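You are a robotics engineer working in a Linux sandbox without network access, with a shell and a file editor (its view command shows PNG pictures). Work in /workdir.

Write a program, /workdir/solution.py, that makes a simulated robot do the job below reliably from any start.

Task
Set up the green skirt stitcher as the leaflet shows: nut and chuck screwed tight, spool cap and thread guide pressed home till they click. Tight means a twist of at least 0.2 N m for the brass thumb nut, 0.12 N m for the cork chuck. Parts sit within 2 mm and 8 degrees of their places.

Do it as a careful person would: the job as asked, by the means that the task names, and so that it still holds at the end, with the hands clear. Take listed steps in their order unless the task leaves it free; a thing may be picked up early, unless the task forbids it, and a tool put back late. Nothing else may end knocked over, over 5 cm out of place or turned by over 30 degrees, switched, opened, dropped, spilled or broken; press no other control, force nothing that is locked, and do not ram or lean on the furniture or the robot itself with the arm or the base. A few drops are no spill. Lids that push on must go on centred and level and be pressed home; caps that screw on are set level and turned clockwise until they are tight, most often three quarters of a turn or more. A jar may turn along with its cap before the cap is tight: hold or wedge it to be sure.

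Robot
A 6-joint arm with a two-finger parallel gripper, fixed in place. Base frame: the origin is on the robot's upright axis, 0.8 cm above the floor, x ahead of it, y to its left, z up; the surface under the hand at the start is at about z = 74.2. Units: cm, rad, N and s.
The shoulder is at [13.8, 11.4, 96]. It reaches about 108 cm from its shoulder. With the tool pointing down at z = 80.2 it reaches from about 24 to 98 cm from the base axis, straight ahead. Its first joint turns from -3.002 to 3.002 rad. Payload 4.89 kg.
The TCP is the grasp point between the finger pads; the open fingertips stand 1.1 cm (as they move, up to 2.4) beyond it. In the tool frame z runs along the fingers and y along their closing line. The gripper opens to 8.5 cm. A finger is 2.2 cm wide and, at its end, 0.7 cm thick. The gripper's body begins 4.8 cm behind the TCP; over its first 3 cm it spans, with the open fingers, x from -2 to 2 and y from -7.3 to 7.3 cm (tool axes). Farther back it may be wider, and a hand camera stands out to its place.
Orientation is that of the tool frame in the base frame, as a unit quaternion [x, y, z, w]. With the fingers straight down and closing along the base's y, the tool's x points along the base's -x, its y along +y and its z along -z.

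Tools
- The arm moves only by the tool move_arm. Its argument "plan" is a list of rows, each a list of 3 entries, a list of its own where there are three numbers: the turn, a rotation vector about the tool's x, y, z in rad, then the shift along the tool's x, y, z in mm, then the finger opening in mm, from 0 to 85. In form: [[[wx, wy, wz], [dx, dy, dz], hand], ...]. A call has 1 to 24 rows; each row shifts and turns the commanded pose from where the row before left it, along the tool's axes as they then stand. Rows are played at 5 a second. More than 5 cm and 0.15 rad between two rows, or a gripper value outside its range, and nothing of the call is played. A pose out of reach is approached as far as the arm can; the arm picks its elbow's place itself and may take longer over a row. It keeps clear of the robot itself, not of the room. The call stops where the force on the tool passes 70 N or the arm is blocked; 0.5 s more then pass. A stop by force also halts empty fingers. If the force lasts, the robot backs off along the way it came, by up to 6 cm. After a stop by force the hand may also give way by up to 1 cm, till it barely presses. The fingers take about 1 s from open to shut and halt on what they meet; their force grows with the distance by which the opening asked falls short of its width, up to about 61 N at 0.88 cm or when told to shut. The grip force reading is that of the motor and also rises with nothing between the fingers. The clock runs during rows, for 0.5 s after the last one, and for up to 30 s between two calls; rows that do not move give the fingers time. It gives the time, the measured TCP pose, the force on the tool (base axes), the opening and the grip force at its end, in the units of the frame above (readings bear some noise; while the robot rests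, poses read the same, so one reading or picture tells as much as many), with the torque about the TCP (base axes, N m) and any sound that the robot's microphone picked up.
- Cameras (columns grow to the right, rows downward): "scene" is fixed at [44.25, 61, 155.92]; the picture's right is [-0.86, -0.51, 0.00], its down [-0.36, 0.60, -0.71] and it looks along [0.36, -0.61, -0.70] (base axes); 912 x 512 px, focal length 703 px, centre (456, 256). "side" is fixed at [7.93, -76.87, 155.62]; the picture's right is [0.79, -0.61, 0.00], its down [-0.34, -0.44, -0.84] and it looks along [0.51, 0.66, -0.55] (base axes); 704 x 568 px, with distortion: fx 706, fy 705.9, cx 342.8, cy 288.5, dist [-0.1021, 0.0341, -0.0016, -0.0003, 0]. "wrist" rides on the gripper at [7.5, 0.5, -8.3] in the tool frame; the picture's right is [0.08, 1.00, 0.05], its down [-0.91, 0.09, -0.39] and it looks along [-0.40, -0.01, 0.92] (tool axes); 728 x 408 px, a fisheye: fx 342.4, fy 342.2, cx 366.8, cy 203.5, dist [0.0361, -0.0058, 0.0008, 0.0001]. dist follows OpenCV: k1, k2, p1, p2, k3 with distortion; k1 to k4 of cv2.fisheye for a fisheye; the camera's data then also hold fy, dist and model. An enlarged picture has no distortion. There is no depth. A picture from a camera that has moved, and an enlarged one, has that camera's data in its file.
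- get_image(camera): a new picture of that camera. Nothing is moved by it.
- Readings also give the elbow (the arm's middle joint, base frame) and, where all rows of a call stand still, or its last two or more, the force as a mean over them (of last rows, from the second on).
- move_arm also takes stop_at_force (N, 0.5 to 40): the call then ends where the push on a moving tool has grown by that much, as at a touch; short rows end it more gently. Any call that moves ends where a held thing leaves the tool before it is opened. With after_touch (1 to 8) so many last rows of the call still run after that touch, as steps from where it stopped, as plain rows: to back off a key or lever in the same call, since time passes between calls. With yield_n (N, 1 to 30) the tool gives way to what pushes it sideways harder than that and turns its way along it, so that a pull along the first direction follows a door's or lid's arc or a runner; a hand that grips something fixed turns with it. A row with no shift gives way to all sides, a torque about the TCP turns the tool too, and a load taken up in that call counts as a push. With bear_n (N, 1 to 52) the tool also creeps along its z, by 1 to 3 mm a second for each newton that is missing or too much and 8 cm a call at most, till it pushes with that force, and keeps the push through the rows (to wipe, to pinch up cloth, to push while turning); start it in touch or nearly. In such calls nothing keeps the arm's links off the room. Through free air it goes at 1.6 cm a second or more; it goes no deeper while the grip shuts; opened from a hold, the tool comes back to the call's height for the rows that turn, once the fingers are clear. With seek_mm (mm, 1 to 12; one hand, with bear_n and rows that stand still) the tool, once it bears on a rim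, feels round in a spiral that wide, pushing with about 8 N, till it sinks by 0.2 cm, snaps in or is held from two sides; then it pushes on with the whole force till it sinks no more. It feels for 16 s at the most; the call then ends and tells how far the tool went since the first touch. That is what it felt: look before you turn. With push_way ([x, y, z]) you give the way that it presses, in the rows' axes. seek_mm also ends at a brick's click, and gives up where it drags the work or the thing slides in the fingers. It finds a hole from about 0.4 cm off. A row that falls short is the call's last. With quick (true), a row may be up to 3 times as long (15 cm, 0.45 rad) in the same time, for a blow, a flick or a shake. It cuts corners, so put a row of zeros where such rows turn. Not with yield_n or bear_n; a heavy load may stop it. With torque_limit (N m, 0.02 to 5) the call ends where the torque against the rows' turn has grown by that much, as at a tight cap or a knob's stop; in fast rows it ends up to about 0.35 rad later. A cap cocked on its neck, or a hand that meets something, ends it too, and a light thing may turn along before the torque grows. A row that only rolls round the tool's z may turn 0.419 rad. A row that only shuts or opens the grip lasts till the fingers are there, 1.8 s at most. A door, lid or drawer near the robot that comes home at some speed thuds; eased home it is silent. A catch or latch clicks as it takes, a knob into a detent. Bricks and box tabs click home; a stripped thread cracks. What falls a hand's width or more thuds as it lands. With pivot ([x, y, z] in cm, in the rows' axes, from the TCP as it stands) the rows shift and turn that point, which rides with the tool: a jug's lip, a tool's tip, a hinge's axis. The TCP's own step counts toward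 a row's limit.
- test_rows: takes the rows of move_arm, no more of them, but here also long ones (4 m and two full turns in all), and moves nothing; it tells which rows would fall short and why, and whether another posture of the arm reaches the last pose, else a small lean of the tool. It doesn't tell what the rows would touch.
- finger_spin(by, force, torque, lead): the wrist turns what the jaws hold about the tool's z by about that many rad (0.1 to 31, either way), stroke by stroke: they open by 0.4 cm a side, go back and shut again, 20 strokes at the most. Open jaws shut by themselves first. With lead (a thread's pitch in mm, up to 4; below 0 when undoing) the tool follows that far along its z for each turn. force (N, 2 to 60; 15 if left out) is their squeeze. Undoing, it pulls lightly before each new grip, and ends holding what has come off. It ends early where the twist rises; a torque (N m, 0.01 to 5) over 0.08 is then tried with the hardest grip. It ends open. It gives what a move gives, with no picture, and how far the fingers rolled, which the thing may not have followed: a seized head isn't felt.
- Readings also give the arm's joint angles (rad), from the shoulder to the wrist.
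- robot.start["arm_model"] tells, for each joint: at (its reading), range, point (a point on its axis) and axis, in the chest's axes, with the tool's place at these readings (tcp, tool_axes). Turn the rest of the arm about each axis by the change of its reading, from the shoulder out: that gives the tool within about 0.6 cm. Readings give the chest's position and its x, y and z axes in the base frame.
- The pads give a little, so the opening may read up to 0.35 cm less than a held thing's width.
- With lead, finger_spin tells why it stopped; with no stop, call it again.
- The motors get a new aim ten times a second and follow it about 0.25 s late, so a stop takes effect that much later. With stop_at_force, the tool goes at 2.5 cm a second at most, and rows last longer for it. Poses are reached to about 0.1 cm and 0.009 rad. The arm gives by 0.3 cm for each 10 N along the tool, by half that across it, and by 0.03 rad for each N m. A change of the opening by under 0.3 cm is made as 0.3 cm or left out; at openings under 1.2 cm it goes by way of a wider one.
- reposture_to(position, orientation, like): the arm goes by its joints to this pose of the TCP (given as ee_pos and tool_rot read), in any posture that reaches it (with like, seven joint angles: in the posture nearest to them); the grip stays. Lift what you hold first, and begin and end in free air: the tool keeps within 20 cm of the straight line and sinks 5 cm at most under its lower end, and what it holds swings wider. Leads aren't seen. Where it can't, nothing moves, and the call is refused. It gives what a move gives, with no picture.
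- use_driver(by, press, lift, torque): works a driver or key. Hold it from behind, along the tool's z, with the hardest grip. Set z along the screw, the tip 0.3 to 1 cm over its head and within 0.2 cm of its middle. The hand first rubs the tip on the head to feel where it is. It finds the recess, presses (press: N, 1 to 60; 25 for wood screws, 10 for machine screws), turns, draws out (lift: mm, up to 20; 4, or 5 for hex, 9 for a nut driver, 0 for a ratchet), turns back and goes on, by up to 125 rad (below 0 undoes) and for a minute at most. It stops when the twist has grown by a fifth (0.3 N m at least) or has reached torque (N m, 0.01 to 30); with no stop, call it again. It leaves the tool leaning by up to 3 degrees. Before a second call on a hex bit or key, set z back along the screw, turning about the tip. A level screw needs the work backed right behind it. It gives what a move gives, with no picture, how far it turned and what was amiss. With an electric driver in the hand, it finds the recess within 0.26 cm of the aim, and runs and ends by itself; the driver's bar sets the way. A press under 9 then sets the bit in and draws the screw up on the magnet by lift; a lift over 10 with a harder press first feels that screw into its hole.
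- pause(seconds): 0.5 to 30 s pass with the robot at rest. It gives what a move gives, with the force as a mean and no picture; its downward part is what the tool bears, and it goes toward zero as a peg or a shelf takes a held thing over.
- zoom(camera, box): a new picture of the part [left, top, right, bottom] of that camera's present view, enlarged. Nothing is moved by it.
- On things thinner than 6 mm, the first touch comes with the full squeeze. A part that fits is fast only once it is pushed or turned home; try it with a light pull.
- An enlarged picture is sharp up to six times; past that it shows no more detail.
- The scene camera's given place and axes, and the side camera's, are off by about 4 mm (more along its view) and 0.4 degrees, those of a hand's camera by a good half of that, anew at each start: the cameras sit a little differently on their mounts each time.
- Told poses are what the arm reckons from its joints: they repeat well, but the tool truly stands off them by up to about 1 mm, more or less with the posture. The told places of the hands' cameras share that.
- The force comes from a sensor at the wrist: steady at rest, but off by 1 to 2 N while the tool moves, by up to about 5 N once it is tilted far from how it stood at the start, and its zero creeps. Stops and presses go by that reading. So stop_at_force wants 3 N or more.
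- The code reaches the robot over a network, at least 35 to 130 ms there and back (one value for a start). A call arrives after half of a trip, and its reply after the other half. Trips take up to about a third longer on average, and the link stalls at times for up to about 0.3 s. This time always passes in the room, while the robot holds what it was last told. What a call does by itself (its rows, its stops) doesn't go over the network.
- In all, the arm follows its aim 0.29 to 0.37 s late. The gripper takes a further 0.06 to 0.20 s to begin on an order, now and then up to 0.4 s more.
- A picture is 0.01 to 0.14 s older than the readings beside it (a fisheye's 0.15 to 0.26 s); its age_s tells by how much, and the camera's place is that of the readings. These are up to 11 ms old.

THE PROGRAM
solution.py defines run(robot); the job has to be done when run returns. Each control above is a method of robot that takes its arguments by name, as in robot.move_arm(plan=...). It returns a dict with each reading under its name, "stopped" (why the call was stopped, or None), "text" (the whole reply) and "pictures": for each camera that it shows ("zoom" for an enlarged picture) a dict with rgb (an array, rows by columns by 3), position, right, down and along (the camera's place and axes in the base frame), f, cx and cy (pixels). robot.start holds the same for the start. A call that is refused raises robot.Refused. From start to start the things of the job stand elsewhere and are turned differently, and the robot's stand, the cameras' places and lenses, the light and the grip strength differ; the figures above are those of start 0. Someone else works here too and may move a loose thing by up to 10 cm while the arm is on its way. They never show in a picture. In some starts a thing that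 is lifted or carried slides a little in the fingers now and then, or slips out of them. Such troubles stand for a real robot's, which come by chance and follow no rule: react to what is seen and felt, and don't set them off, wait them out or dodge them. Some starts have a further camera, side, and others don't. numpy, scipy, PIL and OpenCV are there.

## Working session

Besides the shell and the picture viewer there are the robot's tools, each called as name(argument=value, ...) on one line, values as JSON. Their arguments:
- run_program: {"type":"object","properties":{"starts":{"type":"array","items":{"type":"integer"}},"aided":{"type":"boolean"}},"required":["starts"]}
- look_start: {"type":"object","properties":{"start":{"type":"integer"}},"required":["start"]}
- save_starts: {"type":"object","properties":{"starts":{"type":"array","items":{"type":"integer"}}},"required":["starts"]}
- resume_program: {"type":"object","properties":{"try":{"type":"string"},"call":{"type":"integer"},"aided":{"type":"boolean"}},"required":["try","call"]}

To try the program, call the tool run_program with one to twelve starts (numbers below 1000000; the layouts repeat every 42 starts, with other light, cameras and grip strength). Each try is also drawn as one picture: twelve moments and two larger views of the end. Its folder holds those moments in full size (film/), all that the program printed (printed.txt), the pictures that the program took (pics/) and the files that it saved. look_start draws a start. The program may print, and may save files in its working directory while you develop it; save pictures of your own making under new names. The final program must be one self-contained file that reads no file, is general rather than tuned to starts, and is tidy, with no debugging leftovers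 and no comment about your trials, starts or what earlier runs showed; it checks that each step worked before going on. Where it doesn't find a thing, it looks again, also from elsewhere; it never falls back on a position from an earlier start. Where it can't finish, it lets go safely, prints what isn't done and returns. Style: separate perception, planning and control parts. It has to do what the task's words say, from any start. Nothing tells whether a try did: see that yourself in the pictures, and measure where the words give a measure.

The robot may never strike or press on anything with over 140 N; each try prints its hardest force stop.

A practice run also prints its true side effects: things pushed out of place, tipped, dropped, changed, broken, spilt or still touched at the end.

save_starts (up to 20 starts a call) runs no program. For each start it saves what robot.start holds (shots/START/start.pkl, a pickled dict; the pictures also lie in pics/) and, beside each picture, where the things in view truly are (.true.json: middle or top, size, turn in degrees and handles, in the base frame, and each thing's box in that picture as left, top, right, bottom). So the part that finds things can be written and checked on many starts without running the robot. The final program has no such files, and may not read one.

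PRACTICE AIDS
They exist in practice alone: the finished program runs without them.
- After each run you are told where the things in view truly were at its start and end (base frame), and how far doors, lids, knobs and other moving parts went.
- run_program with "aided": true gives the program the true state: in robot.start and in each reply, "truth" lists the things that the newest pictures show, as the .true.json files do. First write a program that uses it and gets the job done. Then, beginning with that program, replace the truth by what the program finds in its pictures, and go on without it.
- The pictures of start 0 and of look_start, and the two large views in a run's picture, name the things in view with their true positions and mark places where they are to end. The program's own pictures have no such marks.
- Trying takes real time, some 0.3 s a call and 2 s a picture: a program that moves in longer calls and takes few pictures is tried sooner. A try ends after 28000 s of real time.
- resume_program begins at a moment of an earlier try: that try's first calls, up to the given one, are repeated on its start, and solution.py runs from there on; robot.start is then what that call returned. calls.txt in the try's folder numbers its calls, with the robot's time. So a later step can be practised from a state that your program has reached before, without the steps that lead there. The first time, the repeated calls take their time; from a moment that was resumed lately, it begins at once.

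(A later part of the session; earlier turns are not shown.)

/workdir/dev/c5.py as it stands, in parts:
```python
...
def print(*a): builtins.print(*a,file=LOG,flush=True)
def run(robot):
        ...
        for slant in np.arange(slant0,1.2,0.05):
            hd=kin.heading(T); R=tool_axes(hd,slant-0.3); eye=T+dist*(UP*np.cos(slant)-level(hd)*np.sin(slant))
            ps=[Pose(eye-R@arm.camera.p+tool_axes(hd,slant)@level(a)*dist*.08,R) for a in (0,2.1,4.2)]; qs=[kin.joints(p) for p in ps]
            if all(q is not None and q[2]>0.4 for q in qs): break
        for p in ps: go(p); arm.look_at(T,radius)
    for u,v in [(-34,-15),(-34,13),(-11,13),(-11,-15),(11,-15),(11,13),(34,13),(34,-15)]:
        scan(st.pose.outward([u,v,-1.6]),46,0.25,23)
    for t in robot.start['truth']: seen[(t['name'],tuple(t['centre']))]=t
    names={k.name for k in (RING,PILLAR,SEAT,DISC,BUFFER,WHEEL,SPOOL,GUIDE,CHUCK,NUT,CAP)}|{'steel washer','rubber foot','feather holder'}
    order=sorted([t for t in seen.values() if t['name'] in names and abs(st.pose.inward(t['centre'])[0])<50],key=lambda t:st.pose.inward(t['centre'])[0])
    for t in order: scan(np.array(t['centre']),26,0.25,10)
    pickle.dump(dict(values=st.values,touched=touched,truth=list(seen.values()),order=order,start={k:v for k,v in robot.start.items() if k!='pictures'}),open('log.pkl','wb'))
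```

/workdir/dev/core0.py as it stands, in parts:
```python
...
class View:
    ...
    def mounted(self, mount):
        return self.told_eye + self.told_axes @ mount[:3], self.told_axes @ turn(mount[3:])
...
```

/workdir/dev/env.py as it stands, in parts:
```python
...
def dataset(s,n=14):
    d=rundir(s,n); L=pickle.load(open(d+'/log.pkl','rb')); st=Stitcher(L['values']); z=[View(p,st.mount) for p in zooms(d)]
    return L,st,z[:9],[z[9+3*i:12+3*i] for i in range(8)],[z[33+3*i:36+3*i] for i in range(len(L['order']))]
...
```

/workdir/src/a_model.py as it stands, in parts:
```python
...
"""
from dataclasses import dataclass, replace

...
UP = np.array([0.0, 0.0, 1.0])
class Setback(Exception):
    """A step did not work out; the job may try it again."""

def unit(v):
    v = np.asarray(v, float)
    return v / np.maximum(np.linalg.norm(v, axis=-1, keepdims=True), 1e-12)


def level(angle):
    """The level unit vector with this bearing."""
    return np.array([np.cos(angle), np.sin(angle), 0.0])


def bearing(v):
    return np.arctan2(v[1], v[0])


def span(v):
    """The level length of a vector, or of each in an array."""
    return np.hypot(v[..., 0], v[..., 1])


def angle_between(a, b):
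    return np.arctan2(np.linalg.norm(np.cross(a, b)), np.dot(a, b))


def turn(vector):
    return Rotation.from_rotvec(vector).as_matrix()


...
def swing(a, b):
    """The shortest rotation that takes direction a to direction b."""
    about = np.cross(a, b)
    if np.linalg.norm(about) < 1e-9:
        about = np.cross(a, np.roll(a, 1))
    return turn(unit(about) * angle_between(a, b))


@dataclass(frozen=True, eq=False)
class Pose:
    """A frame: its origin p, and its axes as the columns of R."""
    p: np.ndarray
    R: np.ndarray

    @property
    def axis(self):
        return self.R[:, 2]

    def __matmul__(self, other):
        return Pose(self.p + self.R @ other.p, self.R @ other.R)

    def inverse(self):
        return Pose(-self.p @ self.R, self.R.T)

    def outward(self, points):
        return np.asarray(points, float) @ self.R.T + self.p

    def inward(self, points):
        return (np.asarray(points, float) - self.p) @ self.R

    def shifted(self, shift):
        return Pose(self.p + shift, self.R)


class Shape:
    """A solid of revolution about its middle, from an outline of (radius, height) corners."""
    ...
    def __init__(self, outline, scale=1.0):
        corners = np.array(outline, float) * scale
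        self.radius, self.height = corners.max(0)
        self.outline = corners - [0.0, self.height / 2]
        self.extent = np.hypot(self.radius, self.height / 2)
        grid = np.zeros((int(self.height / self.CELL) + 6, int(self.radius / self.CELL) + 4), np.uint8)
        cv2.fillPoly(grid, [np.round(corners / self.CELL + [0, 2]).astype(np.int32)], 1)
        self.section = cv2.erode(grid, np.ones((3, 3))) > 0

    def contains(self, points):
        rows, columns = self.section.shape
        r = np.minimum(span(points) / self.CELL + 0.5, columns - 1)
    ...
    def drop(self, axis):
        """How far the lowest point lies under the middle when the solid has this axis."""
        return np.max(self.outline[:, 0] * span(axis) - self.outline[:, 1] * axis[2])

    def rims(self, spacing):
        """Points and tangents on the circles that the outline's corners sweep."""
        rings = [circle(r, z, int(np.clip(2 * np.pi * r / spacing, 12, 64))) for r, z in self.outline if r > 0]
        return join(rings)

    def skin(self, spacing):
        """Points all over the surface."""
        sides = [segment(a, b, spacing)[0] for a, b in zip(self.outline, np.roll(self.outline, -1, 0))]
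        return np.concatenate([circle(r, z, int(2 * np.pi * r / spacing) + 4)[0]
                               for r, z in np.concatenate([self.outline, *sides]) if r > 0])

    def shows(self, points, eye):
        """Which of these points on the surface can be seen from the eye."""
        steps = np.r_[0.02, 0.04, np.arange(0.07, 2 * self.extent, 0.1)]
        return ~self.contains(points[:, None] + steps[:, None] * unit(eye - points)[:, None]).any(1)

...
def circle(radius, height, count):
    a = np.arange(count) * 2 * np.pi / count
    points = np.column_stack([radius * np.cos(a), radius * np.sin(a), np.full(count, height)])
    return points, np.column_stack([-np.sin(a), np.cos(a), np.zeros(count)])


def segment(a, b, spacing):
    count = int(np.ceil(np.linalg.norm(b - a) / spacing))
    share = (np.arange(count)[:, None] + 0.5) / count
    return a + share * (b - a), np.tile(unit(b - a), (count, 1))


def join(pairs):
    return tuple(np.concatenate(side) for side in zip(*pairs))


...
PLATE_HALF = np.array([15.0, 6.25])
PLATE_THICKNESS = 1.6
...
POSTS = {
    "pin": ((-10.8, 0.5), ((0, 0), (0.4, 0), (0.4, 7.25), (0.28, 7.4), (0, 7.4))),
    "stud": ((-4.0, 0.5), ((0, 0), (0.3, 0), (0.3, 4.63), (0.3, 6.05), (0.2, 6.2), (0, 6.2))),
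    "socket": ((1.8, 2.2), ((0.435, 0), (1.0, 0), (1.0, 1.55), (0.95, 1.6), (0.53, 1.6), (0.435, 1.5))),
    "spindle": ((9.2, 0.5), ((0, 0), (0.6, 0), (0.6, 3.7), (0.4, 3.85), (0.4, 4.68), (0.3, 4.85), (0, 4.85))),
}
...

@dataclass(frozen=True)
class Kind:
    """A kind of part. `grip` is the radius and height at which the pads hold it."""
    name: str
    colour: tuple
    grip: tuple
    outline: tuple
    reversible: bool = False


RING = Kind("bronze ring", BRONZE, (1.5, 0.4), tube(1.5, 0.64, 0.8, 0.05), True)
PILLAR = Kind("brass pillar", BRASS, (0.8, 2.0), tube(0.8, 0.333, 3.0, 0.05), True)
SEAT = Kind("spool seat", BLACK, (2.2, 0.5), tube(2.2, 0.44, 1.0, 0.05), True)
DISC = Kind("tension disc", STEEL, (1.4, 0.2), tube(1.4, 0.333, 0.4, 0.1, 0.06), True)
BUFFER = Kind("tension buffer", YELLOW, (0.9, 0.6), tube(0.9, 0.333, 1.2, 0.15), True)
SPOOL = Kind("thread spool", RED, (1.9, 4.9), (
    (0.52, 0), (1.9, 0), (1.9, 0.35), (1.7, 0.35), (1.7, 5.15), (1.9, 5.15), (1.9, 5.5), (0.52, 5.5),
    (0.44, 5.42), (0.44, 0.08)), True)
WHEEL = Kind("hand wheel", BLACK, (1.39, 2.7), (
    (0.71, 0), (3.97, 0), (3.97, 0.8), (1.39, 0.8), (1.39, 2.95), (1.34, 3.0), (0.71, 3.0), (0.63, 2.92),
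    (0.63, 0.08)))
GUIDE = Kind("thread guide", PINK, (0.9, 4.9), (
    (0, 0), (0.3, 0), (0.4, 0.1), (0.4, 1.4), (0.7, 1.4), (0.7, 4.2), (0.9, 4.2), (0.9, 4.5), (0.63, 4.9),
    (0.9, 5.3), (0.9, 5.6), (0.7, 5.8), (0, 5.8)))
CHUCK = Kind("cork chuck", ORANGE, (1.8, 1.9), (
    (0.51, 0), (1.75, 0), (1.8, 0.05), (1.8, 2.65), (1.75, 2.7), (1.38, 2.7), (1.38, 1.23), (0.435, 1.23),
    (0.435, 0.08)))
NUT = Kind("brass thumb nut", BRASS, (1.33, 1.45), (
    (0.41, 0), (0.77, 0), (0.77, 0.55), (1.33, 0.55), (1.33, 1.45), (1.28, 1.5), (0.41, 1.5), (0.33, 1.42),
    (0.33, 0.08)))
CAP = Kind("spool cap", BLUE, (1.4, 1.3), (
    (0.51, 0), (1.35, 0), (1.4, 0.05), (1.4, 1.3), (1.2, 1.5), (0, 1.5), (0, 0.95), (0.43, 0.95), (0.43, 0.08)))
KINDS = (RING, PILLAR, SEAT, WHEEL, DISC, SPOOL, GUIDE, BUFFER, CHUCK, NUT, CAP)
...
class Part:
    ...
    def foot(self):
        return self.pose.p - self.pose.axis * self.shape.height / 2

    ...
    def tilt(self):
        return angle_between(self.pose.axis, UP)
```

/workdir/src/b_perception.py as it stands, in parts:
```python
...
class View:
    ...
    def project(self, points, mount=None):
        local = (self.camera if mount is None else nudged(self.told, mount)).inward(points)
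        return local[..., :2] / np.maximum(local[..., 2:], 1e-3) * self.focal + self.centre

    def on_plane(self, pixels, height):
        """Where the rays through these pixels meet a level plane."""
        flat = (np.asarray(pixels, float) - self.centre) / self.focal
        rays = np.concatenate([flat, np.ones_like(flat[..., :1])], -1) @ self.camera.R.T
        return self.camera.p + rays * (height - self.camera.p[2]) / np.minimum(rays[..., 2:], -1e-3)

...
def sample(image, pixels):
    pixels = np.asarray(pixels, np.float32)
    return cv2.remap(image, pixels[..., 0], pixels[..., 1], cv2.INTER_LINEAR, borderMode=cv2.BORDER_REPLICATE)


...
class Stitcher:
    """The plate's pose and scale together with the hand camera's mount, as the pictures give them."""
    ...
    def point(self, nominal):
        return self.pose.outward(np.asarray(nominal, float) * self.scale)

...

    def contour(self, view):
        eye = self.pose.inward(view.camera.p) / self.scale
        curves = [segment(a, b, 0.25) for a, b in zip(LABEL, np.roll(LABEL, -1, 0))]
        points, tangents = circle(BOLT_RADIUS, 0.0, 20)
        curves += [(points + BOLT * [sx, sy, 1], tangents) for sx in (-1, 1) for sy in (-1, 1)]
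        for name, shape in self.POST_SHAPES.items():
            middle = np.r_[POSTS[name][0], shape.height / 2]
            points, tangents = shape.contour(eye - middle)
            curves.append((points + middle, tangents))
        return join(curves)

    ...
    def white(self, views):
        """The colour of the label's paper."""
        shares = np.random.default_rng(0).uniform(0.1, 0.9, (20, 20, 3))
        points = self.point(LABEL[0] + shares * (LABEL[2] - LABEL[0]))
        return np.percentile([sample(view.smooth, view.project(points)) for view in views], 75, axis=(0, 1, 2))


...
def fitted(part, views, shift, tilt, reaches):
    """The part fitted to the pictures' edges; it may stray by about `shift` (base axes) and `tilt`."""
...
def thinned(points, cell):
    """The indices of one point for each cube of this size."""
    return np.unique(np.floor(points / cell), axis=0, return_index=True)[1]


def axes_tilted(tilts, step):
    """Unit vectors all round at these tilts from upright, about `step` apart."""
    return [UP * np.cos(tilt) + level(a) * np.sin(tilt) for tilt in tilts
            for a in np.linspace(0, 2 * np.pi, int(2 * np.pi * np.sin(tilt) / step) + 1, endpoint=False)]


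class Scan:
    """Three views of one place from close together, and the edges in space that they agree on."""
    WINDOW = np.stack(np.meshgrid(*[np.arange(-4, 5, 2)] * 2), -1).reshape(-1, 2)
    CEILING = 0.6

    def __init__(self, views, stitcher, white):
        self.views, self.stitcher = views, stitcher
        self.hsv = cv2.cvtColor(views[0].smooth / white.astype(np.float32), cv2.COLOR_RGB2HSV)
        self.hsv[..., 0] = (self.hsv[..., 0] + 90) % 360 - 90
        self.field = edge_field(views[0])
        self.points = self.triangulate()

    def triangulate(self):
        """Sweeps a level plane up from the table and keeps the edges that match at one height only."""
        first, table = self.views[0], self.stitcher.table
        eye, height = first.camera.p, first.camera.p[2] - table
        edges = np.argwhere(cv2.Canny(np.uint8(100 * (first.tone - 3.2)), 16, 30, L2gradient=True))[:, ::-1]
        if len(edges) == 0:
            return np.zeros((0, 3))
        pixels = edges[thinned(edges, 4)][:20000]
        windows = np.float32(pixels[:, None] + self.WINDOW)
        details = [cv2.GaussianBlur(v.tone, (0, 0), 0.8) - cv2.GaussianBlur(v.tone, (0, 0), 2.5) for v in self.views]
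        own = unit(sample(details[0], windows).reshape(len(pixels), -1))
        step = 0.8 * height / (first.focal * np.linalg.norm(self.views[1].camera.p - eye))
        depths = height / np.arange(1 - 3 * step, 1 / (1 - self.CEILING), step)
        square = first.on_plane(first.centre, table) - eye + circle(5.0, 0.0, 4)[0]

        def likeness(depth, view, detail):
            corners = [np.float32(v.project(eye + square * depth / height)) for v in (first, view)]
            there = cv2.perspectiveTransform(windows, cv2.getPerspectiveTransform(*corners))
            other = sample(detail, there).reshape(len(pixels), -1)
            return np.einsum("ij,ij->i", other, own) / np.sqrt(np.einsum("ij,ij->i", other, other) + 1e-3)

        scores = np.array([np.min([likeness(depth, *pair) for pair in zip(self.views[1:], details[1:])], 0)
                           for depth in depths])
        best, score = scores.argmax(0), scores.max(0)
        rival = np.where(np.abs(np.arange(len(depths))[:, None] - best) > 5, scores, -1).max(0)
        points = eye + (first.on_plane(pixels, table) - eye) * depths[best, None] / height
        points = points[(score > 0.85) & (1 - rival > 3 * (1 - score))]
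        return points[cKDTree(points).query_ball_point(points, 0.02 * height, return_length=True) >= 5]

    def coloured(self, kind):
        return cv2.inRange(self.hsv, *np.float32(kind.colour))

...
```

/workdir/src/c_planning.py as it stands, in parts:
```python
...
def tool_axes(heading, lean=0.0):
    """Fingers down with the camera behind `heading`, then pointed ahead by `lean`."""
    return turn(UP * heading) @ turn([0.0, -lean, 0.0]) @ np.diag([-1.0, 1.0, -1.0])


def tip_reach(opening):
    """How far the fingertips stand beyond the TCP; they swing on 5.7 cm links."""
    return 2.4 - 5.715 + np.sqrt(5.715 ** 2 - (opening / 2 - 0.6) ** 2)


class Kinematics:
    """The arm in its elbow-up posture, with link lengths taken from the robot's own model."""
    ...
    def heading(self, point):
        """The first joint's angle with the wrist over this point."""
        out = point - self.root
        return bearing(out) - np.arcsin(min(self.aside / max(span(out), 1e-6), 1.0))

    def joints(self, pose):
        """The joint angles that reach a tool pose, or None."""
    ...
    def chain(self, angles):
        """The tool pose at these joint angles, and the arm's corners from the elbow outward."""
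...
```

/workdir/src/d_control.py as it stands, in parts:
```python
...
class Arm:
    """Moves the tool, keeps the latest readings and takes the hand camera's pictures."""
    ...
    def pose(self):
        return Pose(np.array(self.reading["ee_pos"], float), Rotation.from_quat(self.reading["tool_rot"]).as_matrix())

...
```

View /workdir/v/t.png

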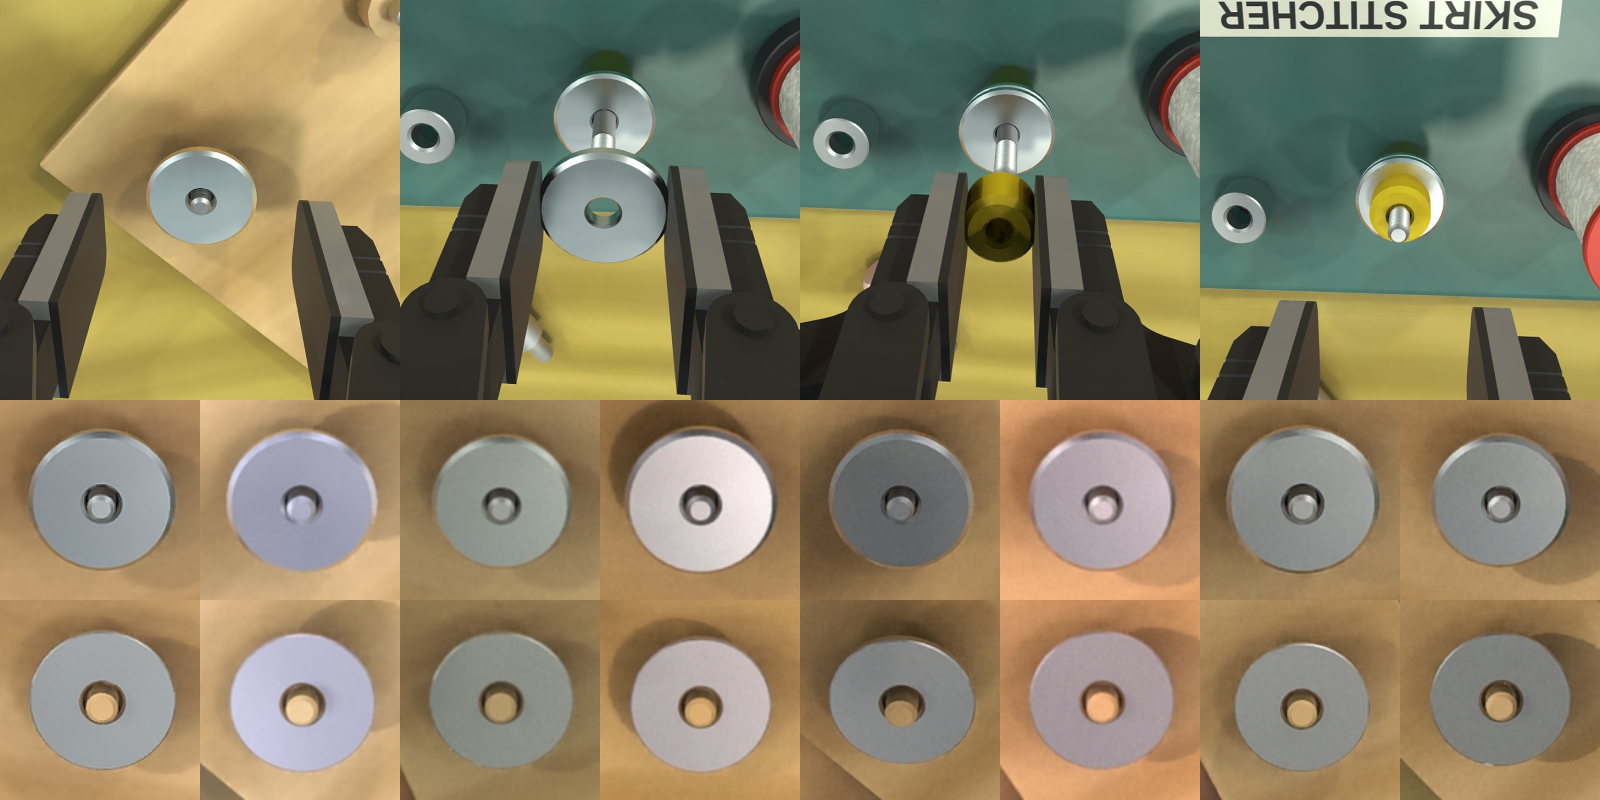

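```bash
cd /workdir && python - <<'E'
p='src/a_model.py'; s=open(p).read()
s=s.replace('''        """Points and tangents on the circles that the outline's corners sweep."""
        rings = [circle(r, z, int(np.clip(2 * np.pi * r / spacing, 12, 64))) for r, z in self.outline if r > 0]
        return join(rings)
''','''        """Points and tangents on the circles that the outline's sharp corners sweep."""
        sides = unit(self.outline - np.roll(self.outline, 1, 0))
        sharp = self.outline[np.sum(sides * np.roll(sides, -1, 0), 1) < 0.75]
        return join([circle(r, z, int(np.clip(2 * np.pi * r / spacing, 12, 64))) for r, z in sharp if r > 0])
''')
s=s.replace('''    def skin(self, spacing):
        """Points all over the surface."""
        sides = [segment(a, b, spacing)[0] for a, b in zip(self.outline, np.roll(self.outline, -1, 0))]
        return np.concatenate([circle(r, z, int(2 * np.pi * r / spacing) + 4)[0]
                               for r, z in np.concatenate([self.outline, *sides]) if r > 0])

''','')
s=s.replace('''        self.section = cv2.erode(grid, np.ones((3, 3))) > 0
''','''        self.section = cv2.erode(grid, np.ones((3, 3))) > 0
        profile, _ = join([segment(a, b, 0.25) for a, b in zip(self.outline, np.roll(self.outline, -1, 0))])
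        self.skin, _ = join([circle(r, z, int(2 * np.pi * r / 0.25) + 1) for r, z in profile if r > 0])
''')
s=s.replace('''    """A kind of part. `grip` is the radius and height at which the pads hold it."""''','''    """A kind of part at its nominal size.

    The pads hold it at the radius and height `grip`. Between the heights `plain` it is grey or
    white instead of `colour`. `tilts` are the angles from upright at which it usually rests.
    """''')
s=s.replace('''    reversible: bool = False
''','''    reversible: bool = False
    plain: tuple = (-1.0, -1.0)
    tilts: tuple = (0.0,)
''')
s=s.replace("(0.44, 5.42), (0.44, 0.08)), True)","(0.44, 5.42), (0.44, 0.08)), reversible=True, plain=(0.36, 5.14))").replace("), True)","), reversible=True)")
s=s.replace('''(0.9, 4.2), (0.9, 4.5), (0.63, 4.9),
    (0.9, 5.3), (0.9, 5.6), (0.7, 5.8), (0, 5.8)))''','''(0.9, 4.2), (0.9, 4.5), (0.65, 4.86),
    (0.65, 4.94), (0.9, 5.3), (0.9, 5.56), (0.87, 5.63), (0.7, 5.8), (0, 5.8)),
    plain=(-1.0, 4.19), tilts=(1.33, 1.52, 1.7))''')
s=s.replace('''@dataclass(frozen=True, eq=False)
class Part:''','''@dataclass(frozen=True)
class Step:
    """A part's place: its post and the height of its foot. It may click home or need a twist (N m)."""
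    kind: Kind
    post: str
    seat: float
    clicks: bool = False
    twist: float = 0.0


STEPS = (
    Step(RING, "spindle", 0.0), Step(PILLAR, "stud", 0.0), Step(SEAT, "pin", 0.0),
    Step(WHEEL, "spindle", 0.8), Step(DISC, "stud", 3.0), Step(SPOOL, "pin", 1.0),
    Step(DISC, "stud", 3.4),
    Step(GUIDE, "socket", 0.2, clicks=True), Step(BUFFER, "stud", 3.8),
    Step(CHUCK, "spindle", 3.8, twist=0.12), Step(NUT, "stud", 5.0, twist=0.2), Step(CAP, "pin", 6.5, clicks=True),
)


@dataclass(frozen=True, eq=False)
class Part:''')
s+='''
    @property
    def skin(self):
        return self.pose.outward(self.shape.skin)

    def moved(self, frame):
        return replace(self, pose=frame @ self.pose)

    def pointed(self, axis):
        """The part turned about its middle to have this axis."""
        return replace(self, pose=Pose(self.pose.p, swing(self.pose.axis, axis) @ self.pose.R))

    def resting_on(self, height):
        return replace(self, pose=self.pose.shifted(UP * (height - self.lowest)))
'''
s=s.replace('''        about = np.cross(a, np.roll(a, 1))''','''        about = np.cross(a, np.eye(3)[np.argmin(np.abs(a))])''')
open(p,'w').write(s)

p='src/b_perception.py'; s=open(p).read()
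s=s.replace('''    def contour(self, view):
        eye = self.pose''','''    def post_top(self, post):
        return self.on_post(post, self.POST_SHAPES[post].height)

    def seated(self, step):
        """The step's part as it sits when it is home."""
        shape = Shape(step.kind.outline, self.scale)
        return Part(step.kind, shape, Pose(self.on_post(step.post, step.seat) + UP * shape.height / 2, np.eye(3)))

    def is_under(self, points, margin=0.0):
        return np.all(np.abs(self.pose.inward(points)[..., :2]) < PLATE_HALF * self.scale + margin, -1)

    def skin(self):
        along, across = np.meshgrid(*(np.linspace(-half, half, int(7 * half)) for half in PLATE_HALF))
        top = np.column_stack([along.ravel(), across.ravel(), np.zeros(along.size)])
        posts = [shape.skin + [*POSTS[name][0], shape.height / 2] for name, shape in self.POST_SHAPES.items()]
        return self.point(np.concatenate([top, *posts]))

    def contour(self, view):
        eye = self.pose''')
s=s[:s.index("    def coloured(self, kind):")]
s=s.replace('''    CEILING = 0.6
''','''    CEILING = 0.6
    ANY_TILT = (0.0, 0.35, 0.75, 1.33, 1.53, 1.73, 2.42, 2.8, np.pi)
''')
s+='''    def find(self, kind, any_tilt=False, near=None):
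        """The loose parts of this kind that show, if wanted only those near a point."""
        shape, found = Shape(kind.outline, self.stitcher.scale), []
        tilts = [t for t in self.ANY_TILT if t < 1.6 or not kind.reversible] if any_tilt else kind.tilts
        for seed in self.seeds(kind, shape):
            if near is None or span(seed - near) < shape.extent + 2.0:
                fits = [fitted(guess, self.views, 0.6, 0.12, (7, 4, 2, 2))
                        for guess in self.guesses(Part(kind, shape, Pose(seed, np.eye(3))), tilts)]
                found += sorted(filter(self.is_plausible, fits), key=lambda part: part.match)[-1:]
        return found

    def mask(self, colour):
        return cv2.inRange(self.hsv, *np.float32(colour)) / np.float32(255)

    def seeds(self, kind, shape):
        """Places near the table where edges of the kind's colour gather."""
        low = self.points[self.points[:, 2] < self.stitcher.table + 2 * shape.extent + 2]
        if len(low) == 0:
            return
        mask = cv2.dilate(cv2.erode(self.mask(kind.colour), np.ones((3, 3))), np.ones((11, 11)))
        left = low[sample(mask, self.views[0].project(low)[None])[0] > 0.5]
        while len(left):
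            crowd = cKDTree(left).query_ball_point(left, 2.0, return_length=True)
            if crowd.max() < 5:
                return
            distances = span(left - left[crowd.argmax()])
            yield left[distances < 2.0].mean(0)
            left = left[distances > 2.5]

    def tinted_pixels(self, part):
        """Where the part's coloured surface shows in the first view."""
        view, skin = self.views[0], part.shape.skin[::3]
        height = (skin[:, 2] + part.shape.height / 2) / self.stitcher.scale
        skin = skin[(height < part.kind.plain[0]) | (height > part.kind.plain[1])]
        return view.project(part.pose.outward(skin[part.shape.shows(skin, part.pose.inward(view.camera.p))]))

    def guesses(self, seed, tilts):
        """Slides the part's outline and colour round a seed at each tilt; gives the few best placings."""
        view, shape = self.views[0], seed.shape
        centre, per_cm = view.project(seed.pose.p), view.focal / view.camera.inward(seed.pose.p)[2]
        cell = max(0.07 * per_cm, 1.0)
        reach, half = (int(cm * per_cm / cell) for cm in (shape.extent + 1.5, 1.2 * shape.extent + 0.3))
        steps = np.arange(-reach - half, reach + half + 1) * cell
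        grid = centre + np.stack(np.meshgrid(steps, steps), -1)
        layers = (self.field.real, self.field.imag, self.mask(seed.kind.colour))
        window = cv2.GaussianBlur(np.dstack([sample(layer, grid) for layer in layers]), (0, 0), 0.8)

        def cells(pixels):
            return tuple(np.clip(np.round((pixels - centre) / cell), -half, half).astype(int).T[::-1] + half)

        def slid(axis):
            height = self.stitcher.table + 0.7 + shape.drop(axis)
            part = replace(seed, pose=Pose(view.on_plane(centre, height), swing(UP, axis)))
            points, tangents = shape.contour(part.pose.inward(view.camera.p), 0.2)
            pixels, tinted = view.project(part.pose.outward(points)), self.tinted_pixels(part)
            doubled = -(unit(view.project(part.pose.outward(points + 0.01 * tangents)) - pixels) @ [1, 1j]) ** 2
            template = np.zeros((2 * half + 1, 2 * half + 1, 3), np.float32)
            np.add.at(template[..., :2], cells(pixels), np.column_stack([doubled.real, doubled.imag]) / len(pixels))
            np.add.at(template[..., 2], cells(tinted), 0.3 / len(tinted))
            _, score, _, at = cv2.minMaxLoc(cv2.matchTemplate(window, template, cv2.TM_CCORR))
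            middle = view.on_plane(centre + (np.array(at) - reach) * cell, height)
            return score, replace(part, pose=Pose(middle, part.pose.R))

        best = [max(map(slid, axes_tilted(tilt, max(0.45 / shape.extent, 0.15))), key=first) for tilt in tilts]
        return [part for score, part in sorted(best, key=first)[-4:] if score > 0.42]

    def is_plausible(self, part):
        """Whether the part has its edges and its colour, and rests on the table, a board or the plate."""
        stitcher = self.stitcher
        colour = sample(self.mask(part.kind.colour), self.tinted_pixels(part)[None]).mean()
        on_post = any(span(part.pose.p - stitcher.post_top(post)) < 0.9 for post in POSTS)
        highest, least_match = 2.2 if stitcher.is_under(part.pose.p) else 1.25, 0.45
        if part.kind is DISC:
            highest, least_match = (2.5, least_match) if self.has_steel_peg(part) else (highest, 0.56)
        return (part.match > least_match and colour > 0.25 and not on_post
                and -0.5 < part.lowest - stitcher.table < highest)

    def has_steel_peg(self, disc):
        """Tension discs wait on steel pegs; the washer that looks like them is on a wooden one."""
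        tip = disc.pose.outward(circle(0.1, 0.4, 8)[0])
        return sample(self.hsv[..., 1], self.views[0].project(tip)[None]).mean() < 0.22


def found_on_post(stitcher, step, views):
    """The step's part, if it shows anywhere between its seat and the post's top."""
    home = stitcher.seated(step)
    heights = np.arange(home.lowest, stitcher.post_top(step.post)[2], 0.5)
    fits = [fitted(home.resting_on(height), views, [0.02, 0.02, 0.3], 0.01, (8, 4, 2, 2)) for height in heights]
    fits = [part for part in fits if part.lowest > home.lowest - 0.22 and span(part.foot - home.foot) < 0.25]
    return max((part for part in fits if part.match > 0.36), key=lambda part: part.match, default=None)


class World:
    """What is known of the table: the stitcher, the parts, and the edges of everything else."""

    def __init__(self, stitcher):
        self.stitcher = stitcher
        self.loose, self.mounted = [], []
        self.clutter = np.zeros((0, 3))

    def note_edges(self, points):
        points = np.concatenate([self.clutter, points[~self.stitcher.is_under(points, 0.3)]])
        self.clutter = points[thinned(points, 0.25)]
        for part in self.loose + self.mounted:
            self.explain(part)

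    def note_part(self, part):
        """Adds a loose part, unless a better match takes up its place."""
        rivals = [other for other in self.loose
                  if span(other.pose.p - part.pose.p) < 0.8 * max(other.shape.radius, part.shape.radius)]
        if all(part.match >= other.match for other in rivals):
            self.loose = [other for other in self.loose if other not in rivals] + [part]
            self.explain(part)

    def explain(self, part):
        """Takes the part's own edges out of the clutter."""
        self.clutter = self.clutter[cKDTree(part.skin).query(self.clutter, distance_upper_bound=1.0)[0] > 0.6]

    def forget(self, part):
        self.loose = [other for other in self.loose if other is not part]

    def best(self, kind):
        return max((part for part in self.loose if part.kind is kind), key=lambda part: part.match, default=None)

    def obstacles(self):
        return np.concatenate([self.clutter, self.stitcher.skin(), *(part.skin for part in self.loose + self.mounted)])
'''
s=s.replace('''def axes_tilted(tilts, step):
    """Unit vectors all round at these tilts from upright, about `step` apart."""
    return [UP * np.cos(tilt) + level(a) * np.sin(tilt) for tilt in tilts
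            for a in np.linspace(0, 2 * np.pi, int(2 * np.pi * np.sin(tilt) / step) + 1, endpoint=False)]
''','''def axes_tilted(tilt, step):
    """Unit vectors all round at this tilt from upright, about `step` apart."""
    return circle(np.sin(tilt), np.cos(tilt), int(2 * np.pi * np.sin(tilt) / step) + 1)[0]
''')
a=s.index("    def triangulate"); b=s.index("    def find(self, kind")
s=s[:a]+s[a:b].replace("first","main")+s[b:]
open(p,'w').write(s)
p='src/a_model.py'; s=open(p).read()
s=s.replace('''def unit(v):''','''def first(items):
    return items[0]


def unit(v):''')
open(p,'w').write(s)
E
cat > dev/t8.py <<'E'
import sys,time; sys.path.insert(0,'/workdir/dev')
from env import *
cv2.setNumThreads(1)
def one(s):
    L,st,cal,sur,clo=dataset(s); white=st.white(cal[:3]); W=World(st); t=time.time(); out=[]
    def near(p):
        tt=min(L['truth'],key=lambda t:np.linalg.norm(p.pose.p-t['centre'])); e=np.linalg.norm(p.pose.p-tt['centre']); return tt,e,tt['name']==p.kind.name and e<.5 and abs(np.degrees(p.tilt)-tt['tilt'])<8
    scans=[Scan(v,st,white) for v in sur]
    for sc in scans:
        W.note_edges(sc.points)
        for k in KINDS:
            for p in sc.find(k): W.note_part(p)
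    for k in KINDS:
        if W.best(k) is None:
            out.append('any '+k.name)
            for sc in scans:
                for p in sc.find(k,True): W.note_part(p)
    out.append('survey %d ok, %.0fs'%(sum(near(p)[2] for p in W.loose),time.time()-t))
    for p in W.loose:
        tt,e,ok=near(p)
        if not ok: out.append('FALSE %s m%.2f tilt%.2f near %s %.1f'%(p.kind.name,p.match,p.tilt,tt['name'],e))
    K={k.name:k for k in KINDS}; K.update({'steel washer':DISC}); t=time.time(); ms=[]
    for tt,v in zip(L['order'],clo):
        sc=Scan(v,st,white); ps=sc.find(K[tt['name']],True,np.array(tt['centre'])); W.note_edges(sc.points)
        p=max(ps,key=lambda p:p.match,default=None)
        ms.append(tt['name'].split()[-1]+(' none' if p is None else ' %.2f'%p.match+('' if near(p)[2] else ' BAD tilt %.2f e %.2f'%(p.tilt,near(p)[1]))))
    print(s,out,'\n   ',', '.join(sorted(ms)),'%.0fs'%(time.time()-t)); pickle.dump((st.values,W.clutter,[(p.kind.name,p.pose.p,p.pose.R,p.match) for p in W.loose]),open(f'/workdir/dev/world{s}.pkl','wb'))
if __name__=='__main__':
    from multiprocessing import Pool
    Pool(2).map(one,[int(a) for a in sys.argv[1:]])
E
export OMP_NUM_THREADS=1 OPENBLAS_NUM_THREADS=1; time python dev/t8.py 0 3 5 8 13 14 15 18
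```

```text
real	7m18.944s
user	14m8.887s
sys	0m4.718s
```

```bash
cd /workdir && export OMP_NUM_THREADS=1 OPENBLAS_NUM_THREADS=1 PYTHONUNBUFFERED=1; cat > /tmp/p.py <<'E'
import sys; sys.path.insert(0,'/workdir/dev')
import t8,cProfile,pstats
cProfile.run('t8.one(5)','/tmp/prof'); pstats.Stats('/tmp/prof').sort_stats('tottime').print_stats(12)
E
python /tmp/p.py | grep -v '^$' | cut -c1-250 | sed 's#/usr/local/lib/python3.*/site-packages/##'
```

```text
5 ['any brass thumb nut', 'survey 12 ok, 53s', 'FALSE spool seat m0.47 tilt0.17 near yellow disc 8.1', 'FALSE cork chuck m0.49 tilt0.30 near yellow disc 0.4'] 
    buffer 0.66, cap 0.82, chuck 0.60, disc 0.66, disc 0.66, guide 0.74, nut 0.68, pillar 0.71, ring 0.74, seat 0.72, spool 0.73, washer none, wheel 0.59 52s
Mon Jan  4 20:01:04 2027    /tmp/prof
         9901398 function calls (9884703 primitive calls) in 108.253 seconds
   Ordered by: internal time
   List reduced from 426 to 12 due to restriction <12>
   ncalls  tottime  percall  cumtime  percall filename:lineno(function)
     5605   37.929    0.007   37.929    0.007 {matchTemplate}
    24709   13.252    0.001   13.252    0.001 {remap}
    15669    6.848    0.000   16.037    0.001 /workdir/src/a_model.py:125(shows)
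    47390    3.481    0.000    3.481    0.000 /workdir/src/a_model.py:43(span)
    15669    3.464    0.000    7.781    0.000 /workdir/src/a_model.py:109(contains)
    20580    3.092    0.000    3.092    0.000 {built-in method numpy._core._multiarray_umath.c_einsum}
    10290    2.678    0.000    2.678    0.000 {perspectiveTransform}
   153254    2.249    0.000    2.249    0.000 {method 'reduce' of 'numpy.ufunc' objects}
      949    1.769    0.002    1.769    0.002 {inRange}
       72    1.667    0.023    1.667    0.023 {imread}
      695    1.618    0.002    1.618    0.002 {GaussianBlur}
    84679    1.539    0.000    3.597    0.000 /workdir/src/a_model.py:145(circle)
```

```bash
cd /workdir && python - <<'E'
p='src/b_perception.py'; s=open(p).read()
s=s.replace('''    def find(self, kind, any_tilt=False, near=None):
        """The loose parts of this kind that show, if wanted only those near a point."""
        shape, found = Shape(kind.outline, self.stitcher.scale), []
        tilts = [t for t in self.ANY_TILT if t < 1.6 or not kind.reversible] if any_tilt else kind.tilts
''','''    def find(self, kind, tilts=ANY_TILT, near=None):
        """The loose parts of this kind that lie at about these tilts, if wanted only those near a point."""
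        shape, found = Shape(kind.outline, self.stitcher.scale), []
        tilts = [tilt for tilt in tilts if tilt < 1.7 or not kind.reversible]
''')
s=s.replace('''        cell = max(0.07 * per_cm, 1.0)
        reach, half = (int(cm * per_cm / cell) for cm in (shape.extent + 1.5, 1.2 * shape.extent + 0.3))''','''        cell = (0.055 + 0.015 * shape.extent) * per_cm
        reach, half = (int(cm * per_cm / cell) for cm in (shape.extent + 1.0, 1.15 * shape.extent + 0.1))''')
open(p,'w').write(s)
E
cat >> src/c_planning.py <<'E'

    def sweep(self, start, goal):
        """Joint angles on the way from one set to another, a few cm of the tool's travel apart."""
        count = int(np.max(np.abs(goal - start) * [22, 22, 14, 8, 8, 4])) + 1
        return list(np.linspace(start, goal, count + 1)[1:])

    def raised(self, pose, height):
        """The joint angles with the tool lifted to at least this height, and drawn in if need be."""
        lifted = pose.shifted(UP * max(height - pose.p[2], 0.0))
        inward = -level(bearing(pose.p - self.root))
        choices = (self.joints(lifted.shifted(inward * distance)) for distance in np.arange(0.0, 30.0, 0.5))
        return next((angles for angles in choices if angles is not None), None)


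@dataclass(frozen=True, eq=False)
class Grip:
    """A part between the pads, with its pose in the tool frame."""
    part: Part
    width: float

    @property
    def opening(self):
        """The opening that frees the part."""
        return self.width + 1.1


@dataclass(frozen=True, eq=False)
class Placing:
    """Where the tool lets go of a part: on its post, or on the table for a new grip."""
    cost: float
    tool: Pose
    on_post: bool


class Planner:
    """Chooses poses that the arm reaches with room to spare. The robot is taken as a set of balls."""
    HALF_PAD = 1.1
    HOVER = 1.0
    LEANS = (0.0, 0.2, -0.2, 0.4, -0.4, 0.6, -0.6, 0.78, -0.78, 0.95, -0.95)
    ROUND = np.linspace(0, 2 * np.pi, 24, endpoint=False)
    REGRIP_COST = 3.0

    def __init__(self, kinematics, camera, world):
        self.kinematics, self.camera, self.stitcher = kinematics, camera, world.stitcher
        self.table, self.points = world.stitcher.table, world.obstacles()
        self.obstacles = cKDTree(self.points[self.points[:, 2] > self.table + 0.3])
        self.hands = {}

    def hand(self, opening):
        """Balls (x, y, z, radius) in the tool frame: those of the fingers, and those of the body."""
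        if opening not in self.hands:
            y, tip = opening / 2, tip_reach(max(opening - 1.0, 0.0))
            finger = [(x, y + 0.35, tip - back, 0.38) for x in (-0.78, -0.26, 0.26, 0.78)
                      for back in (0.33, 0.85, 1.35, 1.85)]
            finger += [ball for x in (-0.55, 0.55) for ball in (
                (x, y + 0.65, tip - 2.6, 0.65), (x, y + 0.9, tip - 3.5, 0.9), (x, y + 1.8, tip - 4.8, 1.3),
                (2 * x, y / 2 + 1.6, -4.0, 0.9))]
            finger += [(0, y / 2 + 3.7, -5.0, 1.6), (0, 1.0, -6.8, 2.0)]
            body = [(0, 5.6, -7.0, 1.8), (0, -5.6, -7.0, 1.8), (-4.0, 0, -10.0, 2.5), (5.0, 0, -12.0, 2.0),
                    (*(self.camera.p - 1.6 * self.camera.axis), 2.4), *((0, 0, z, 3.9) for z in range(-23, -10, 3))]
            self.hands[opening] = np.concatenate([finger, np.multiply(finger, [1, -1, 1, 1])]), np.array(body)
        return self.hands[opening]

    def crowding(self, angles, opening, load=None, margin=0.0):
        """A cost for the lack of room: 0 with enough of it, about 5 where something is touched."""
        pose, corners = self.kinematics.chain(angles)
        fingers, body = self.hand(opening)
        links, _ = join([segment(a, b, 4.0) for a, b in zip(corners, corners[1:])])
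        groups = [(pose.outward(fingers[:, :3]), fingers[:, 3], 0.5), (pose.outward(body[:, :3]), body[:, 3], 1.5),
                  (links, 4.2, 2.0), (corners[1:], 5.5, 2.0)]
        if load is not None:
            groups.append((pose.outward(load), 0.0, 0.5))
        cost = 0.0
        for centres, radii, wanted in groups:
            distances = self.obstacles.query(centres, distance_upper_bound=np.max(radii) + wanted + margin)[0]
            over_table = np.where((radii > 0.4) | (margin > 0), centres[:, 2] - self.table, np.inf)
            lack = max(1 - np.min(np.minimum(distances, over_table) - radii) / (wanted + margin), 0.0)
            cost += lack ** 2 + 20 * max(lack - 0.8, 0.0)
        return cost

    def strain(self, pose, opening, rise, margin=0.0):
        """The cost of coming down to a tool pose from `rise` above it."""
        angles = self.kinematics.joints(pose)
        above = None if angles is None else self.kinematics.joints(pose.shifted(UP * rise))
        if above is None:
            return np.inf
        stretch = max(0.55 - min(angles[2], above[2]), 0.0)
        wrist = 0.01 * angles[5] ** 2 + max(abs(angles[5]) - 2.6, 0.0) + 4 * max(abs(np.cos(angles[4])) - 0.75, 0.0)
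        return 6 * stretch ** 2 + wrist + self.crowding(angles, opening, margin=margin)

    def cheapest(self, options, opening, rise, margin=0.0):
        """The best of some (cost, tool pose) options, with its strain added."""
        best = (np.inf, None)
        for cost, pose in sorted(options, key=first):
            if cost >= best[0]:
                break
            best = min(best, (cost + self.strain(pose, opening, rise, margin), pose), key=first)
        return best

    def route(self, start, goal, opening, grip=None):
        """Three legs of tool poses from joint angles to a pose: up, across just clear of everything, down."""
        kinematics = self.kinematics
        here, load = kinematics.chain(start)[0], grip.part.skin[::8] if grip else None
        best = (np.inf, None)
        for height in (6, 8, 10, 12, 14, 16, 18, 21, 25, 30, 36):
            ends = [kinematics.raised(pose, self.table + height) for pose in (here, goal)]
            if any(angles is None for angles in ends):
                continue
            across = ends[:1] + kinematics.sweep(*ends)
            cost = max(self.crowding(angles, opening, load, 1.5) for angles in across)
            best = min(best, (cost + 0.001 * height, across), key=first)
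            if cost < 0.02:
                break
        if best[1] is None:
            raise Setback("there is no way to the next pose")
        poses = [kinematics.chain(angles)[0] for angles in best[1]]
        return poses[:1], poses[1:], [goal]

    def vantage(self, target, distance, side):
        """Three tool poses for a scan of the target; `side` turns the line of sight about the vertical."""
        ahead = self.kinematics.heading(target) + side
        options = []
        for aside in np.linspace(-np.pi, np.pi, 12, endpoint=False):
            for slant in np.arange(0.25, 1.2, 0.1):
                axes = tool_axes(ahead + aside, slant - 0.3)
                eye = target - distance * tool_axes(ahead + aside, slant)[:, 2]
                options.append((slant + 0.4 * abs(aside), Pose(eye - axes @ self.camera.p, axes)))
        best = (np.inf, None)
        for cost, pose in sorted(options, key=first):
            if cost >= best[0]:
                break
            poses = [pose.shifted(pose.R @ offset) for offset in circle(0.08 * distance, 0.0, 3)[0]]
            best = min(best, (cost + max(self.strain(each, 8.5, 0.0, 1.5) for each in poses), poses), key=first)
        if best[1] is None:
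            raise Setback("a place can't be looked at")
        return best[1]

    def grasps(self, part):
        """The (cost, tool pose, grip) of each way to take a part with the closing line level."""
        radius, height = np.array(part.kind.grip) * self.stitcher.scale
        axis = part.pose.axis
        upright = span(axis) < 0.1
        start = (self.kinematics.heading(part.pose.p) if upright else bearing(axis)) + np.pi / 2
        floor = max(part.lowest + min(0.5 * part.shape.height - 0.35, 0.12), self.table + 0.02)
        for closing in map(level, start + self.ROUND):
            along = closing @ axis
            if abs(along) < 0.27:
                cost, width, middle = 12 * along ** 2, 2 * radius, part.foot + axis * height
                squared = part.pointed(unit(axis - along * closing))
            elif abs(along) > 0.96:
                cost, width, middle = 0.5 + 25 * (1 - abs(along)), part.shape.height, part.pose.p
                squared = part.pointed(np.sign(along) * closing)
            else:
                continue
            for lean in self.LEANS:
                axes = tool_axes(bearing(closing) - np.pi / 2, lean)
                corner = self.HALF_PAD * (np.cos(lean) + abs(np.sin(lean)))
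                pad = middle + UP * max(floor + corner - middle[2], 0.0)
                tool = Pose(pad + axes[:, 2] * (self.HALF_PAD - tip_reach(width)), axes)
                yield cost + lean ** 2, tool, Grip(squared.moved(tool.inverse()), width)

    def grasp(self, part, step):
        """The tool pose and grip that take a part best, given where it has to go next."""
        ways = [part] + [part.pointed(-part.pose.axis)] * bool(part.kind.reversible and part.tilt > 1.0)
        picks = [(cost + self.strain(tool, grip.opening, self.clearing(part, tool)), tool, grip)
                 for way in ways for cost, tool, grip in self.grasps(way)]
        best, onward = (np.inf, None, None), {}
        for cost, tool, grip in sorted(picks, key=first):
            if cost >= best[0]:
                break
            hold = tuple(np.round(grip.part.pose.axis, 1))
            if hold not in onward:
                onward[hold] = self.placing(grip, step).cost
            best = min(best, (cost + onward[hold], tool, grip), key=first)
        if best[1] is None:
            raise Setback(f"the {part.kind.name} is out of reach")
        return best[1:]

    @staticmethod
    def clearing(part, tool):
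        """How far the tool has to rise from a grasp for the fingers to be over the part."""
        top = 2 * part.pose.p[2] - part.lowest
        return top + 3.6 - tool.p[2]

    def placing(self, grip, step):
        """Where a held part goes: on its post or, if it can't with this grip, down on the table."""
        direct = self.mounting(grip, step)
        return direct if direct.cost < self.REGRIP_COST else min(direct, self.setting_down(grip), key=lambda p: p.cost)

    def spun(self, grip, middle, axis):
        """The (cost, tool pose) options, all round the vertical, that give a held part this middle and tilt."""
        for spin in self.ROUND:
            axes = turn(UP * spin) @ swing(axis, UP)
            lean = angle_between(axes[:, 2], -UP)
            if lean < 1.05:
                yield 1.5 * lean ** 2, Pose(middle - axes @ grip.part.pose.p, axes)

    def mounting(self, grip, step):
        home = self.stitcher.seated(step)
        depth = self.stitcher.post_top(step.post)[2] - home.lowest
        options = [(cost + 0.4 * gap, tool) for gap in (0.2, 0.8, 1.4, 1.9) if gap < depth - 0.5
                   for cost, tool in self.spun(grip, home.pose.p + UP * gap, grip.part.pose.axis)]
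        return Placing(*self.cheapest(options, grip.opening, depth + self.HOVER), True)

    def setting_down(self, grip):
        """A free spot for a held part: standing if the grip allows, else on its side."""
        held, tip = grip.part, tip_reach(grip.width)
        ups = [(self.REGRIP_COST, held.pose.axis)]
        if span(held.pose.axis) > 0.3:
            ups.append((2 * self.REGRIP_COST, unit(held.pose.axis * held.pose.axis[2] - UP)))
        solid = np.concatenate([held.skin, [(x, 0.0, tip) for x in (-self.HALF_PAD, self.HALF_PAD)]])
        options = [(extra + spot_cost + cost, tool) for spot_cost, spot in self.free_spots for extra, up in ups
                   for cost, tool in self.spun(grip, spot - UP * np.min((solid - held.pose.p) @ up), up)]
        return Placing(*self.cheapest(options, grip.opening, 4.0), False)

    @cached_property
    def free_spots(self):
        """The (cost, point) of a few bare places on the table that are easy to reach."""
        spots = np.array([self.stitcher.point([along, across, -PLATE_THICKNESS])
                          for along in range(-32, 33, 2) for across in range(-22, 15, 2)])
        room = cKDTree(self.points[:, :2]).query(spots[:, :2])[0]
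        costs = 0.4 * np.maximum(10 - room, 0) + ((span(spots - self.kinematics.root) - 64) / 30) ** 2
        order = [i for i in np.argsort(costs) if room[i] > 7]
        return [(costs[order[i]], spots[order[i]]) for i in sorted(thinned(spots[order], 8.0))[:4]]

    def over(self, tips, opening):
        """The upright tool pose with the most room that has its fingertips at this point."""
        options = [(0.0, Pose(tips + UP * tip_reach(opening), tool_axes(heading))) for heading in self.ROUND]
        _, tool = self.cheapest(options, opening, 3.0)
        if tool is None:
            raise Setback("a post is out of reach")
        return tool
E
sed -i 's/^from dataclasses import dataclass, replace/from dataclasses import dataclass, replace\nfrom functools import cached_property/' src/a_model.py
cat > dev/t10.py <<'E'
import sys,time; sys.path.insert(0,'/workdir/dev')
from env import *
K={k.name:k for k in KINDS}
def world(s):
    vals,cl,ps=pickle.load(open(f'/workdir/dev/world{s}.pkl','rb')); st=Stitcher(vals); W=World(st); W.clutter=cl
    W.loose=[Part(K[n],Shape(K[n].outline,st.scale),Pose(p,R),m) for n,p,R,m in ps]
    start=pickle.load(open(f'/workdir/shots/{s}/start.pkl','rb'))
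    class R: pass
    R.start=start
    return W,Kinematics(start),Arm(R).camera
if __name__=='__main__':
  for s in map(int,sys.argv[1:]):
    W,kin,cam=world(s); t=time.time(); out=[]
    for step in STEPS:
        part=W.best(step.kind)
        if part.tilt<.1: W.forget(part); part=part.pointed(UP); W.loose.append(part)
        o=step.kind.name.split()[-1]
        for i in range(4):
            pl=Planner(kin,cam,W); tool,grip=pl.grasp(part,step); c=pl.strain(tool,grip.opening,pl.clearing(part,tool)); W.forget(part)
            pl=Planner(kin,cam,W); P=pl.placing(grip,step)
            sl=lambda T: np.arcsin(-T.R[2,0])
            if c>.2 or P.cost>.4 or abs(sl(tool))>.1: o+='(r%.0f w%.1f lean%.1f c%.1f>%s lean%.1f c%.1f)'%(span(part.pose.p-kin.root),grip.width,sl(tool),c,'post' if P.on_post else 'table',sl(P.tool),P.cost)
            if P.on_post: break
            part=grip.part.moved(P.tool); W.loose.append(part)
        W.mounted.append(W.stitcher.seated(step))
        if '(' in o: out.append(o)
    print(s,' '.join(out),'%.0fs'%(time.time()-t))
E
export OMP_NUM_THREADS=1 OPENBLAS_NUM_THREADS=1 PYTHONUNBUFFERED=1; time python dev/t8.py 0 3 5 8 13 14 15 18; python dev/t10.py 0 3 5 8 13 14 15 18
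```

```text
Still running in the background as job /tmp/bash_jobs.1000/c65f26e40283 (pid 2939).
```

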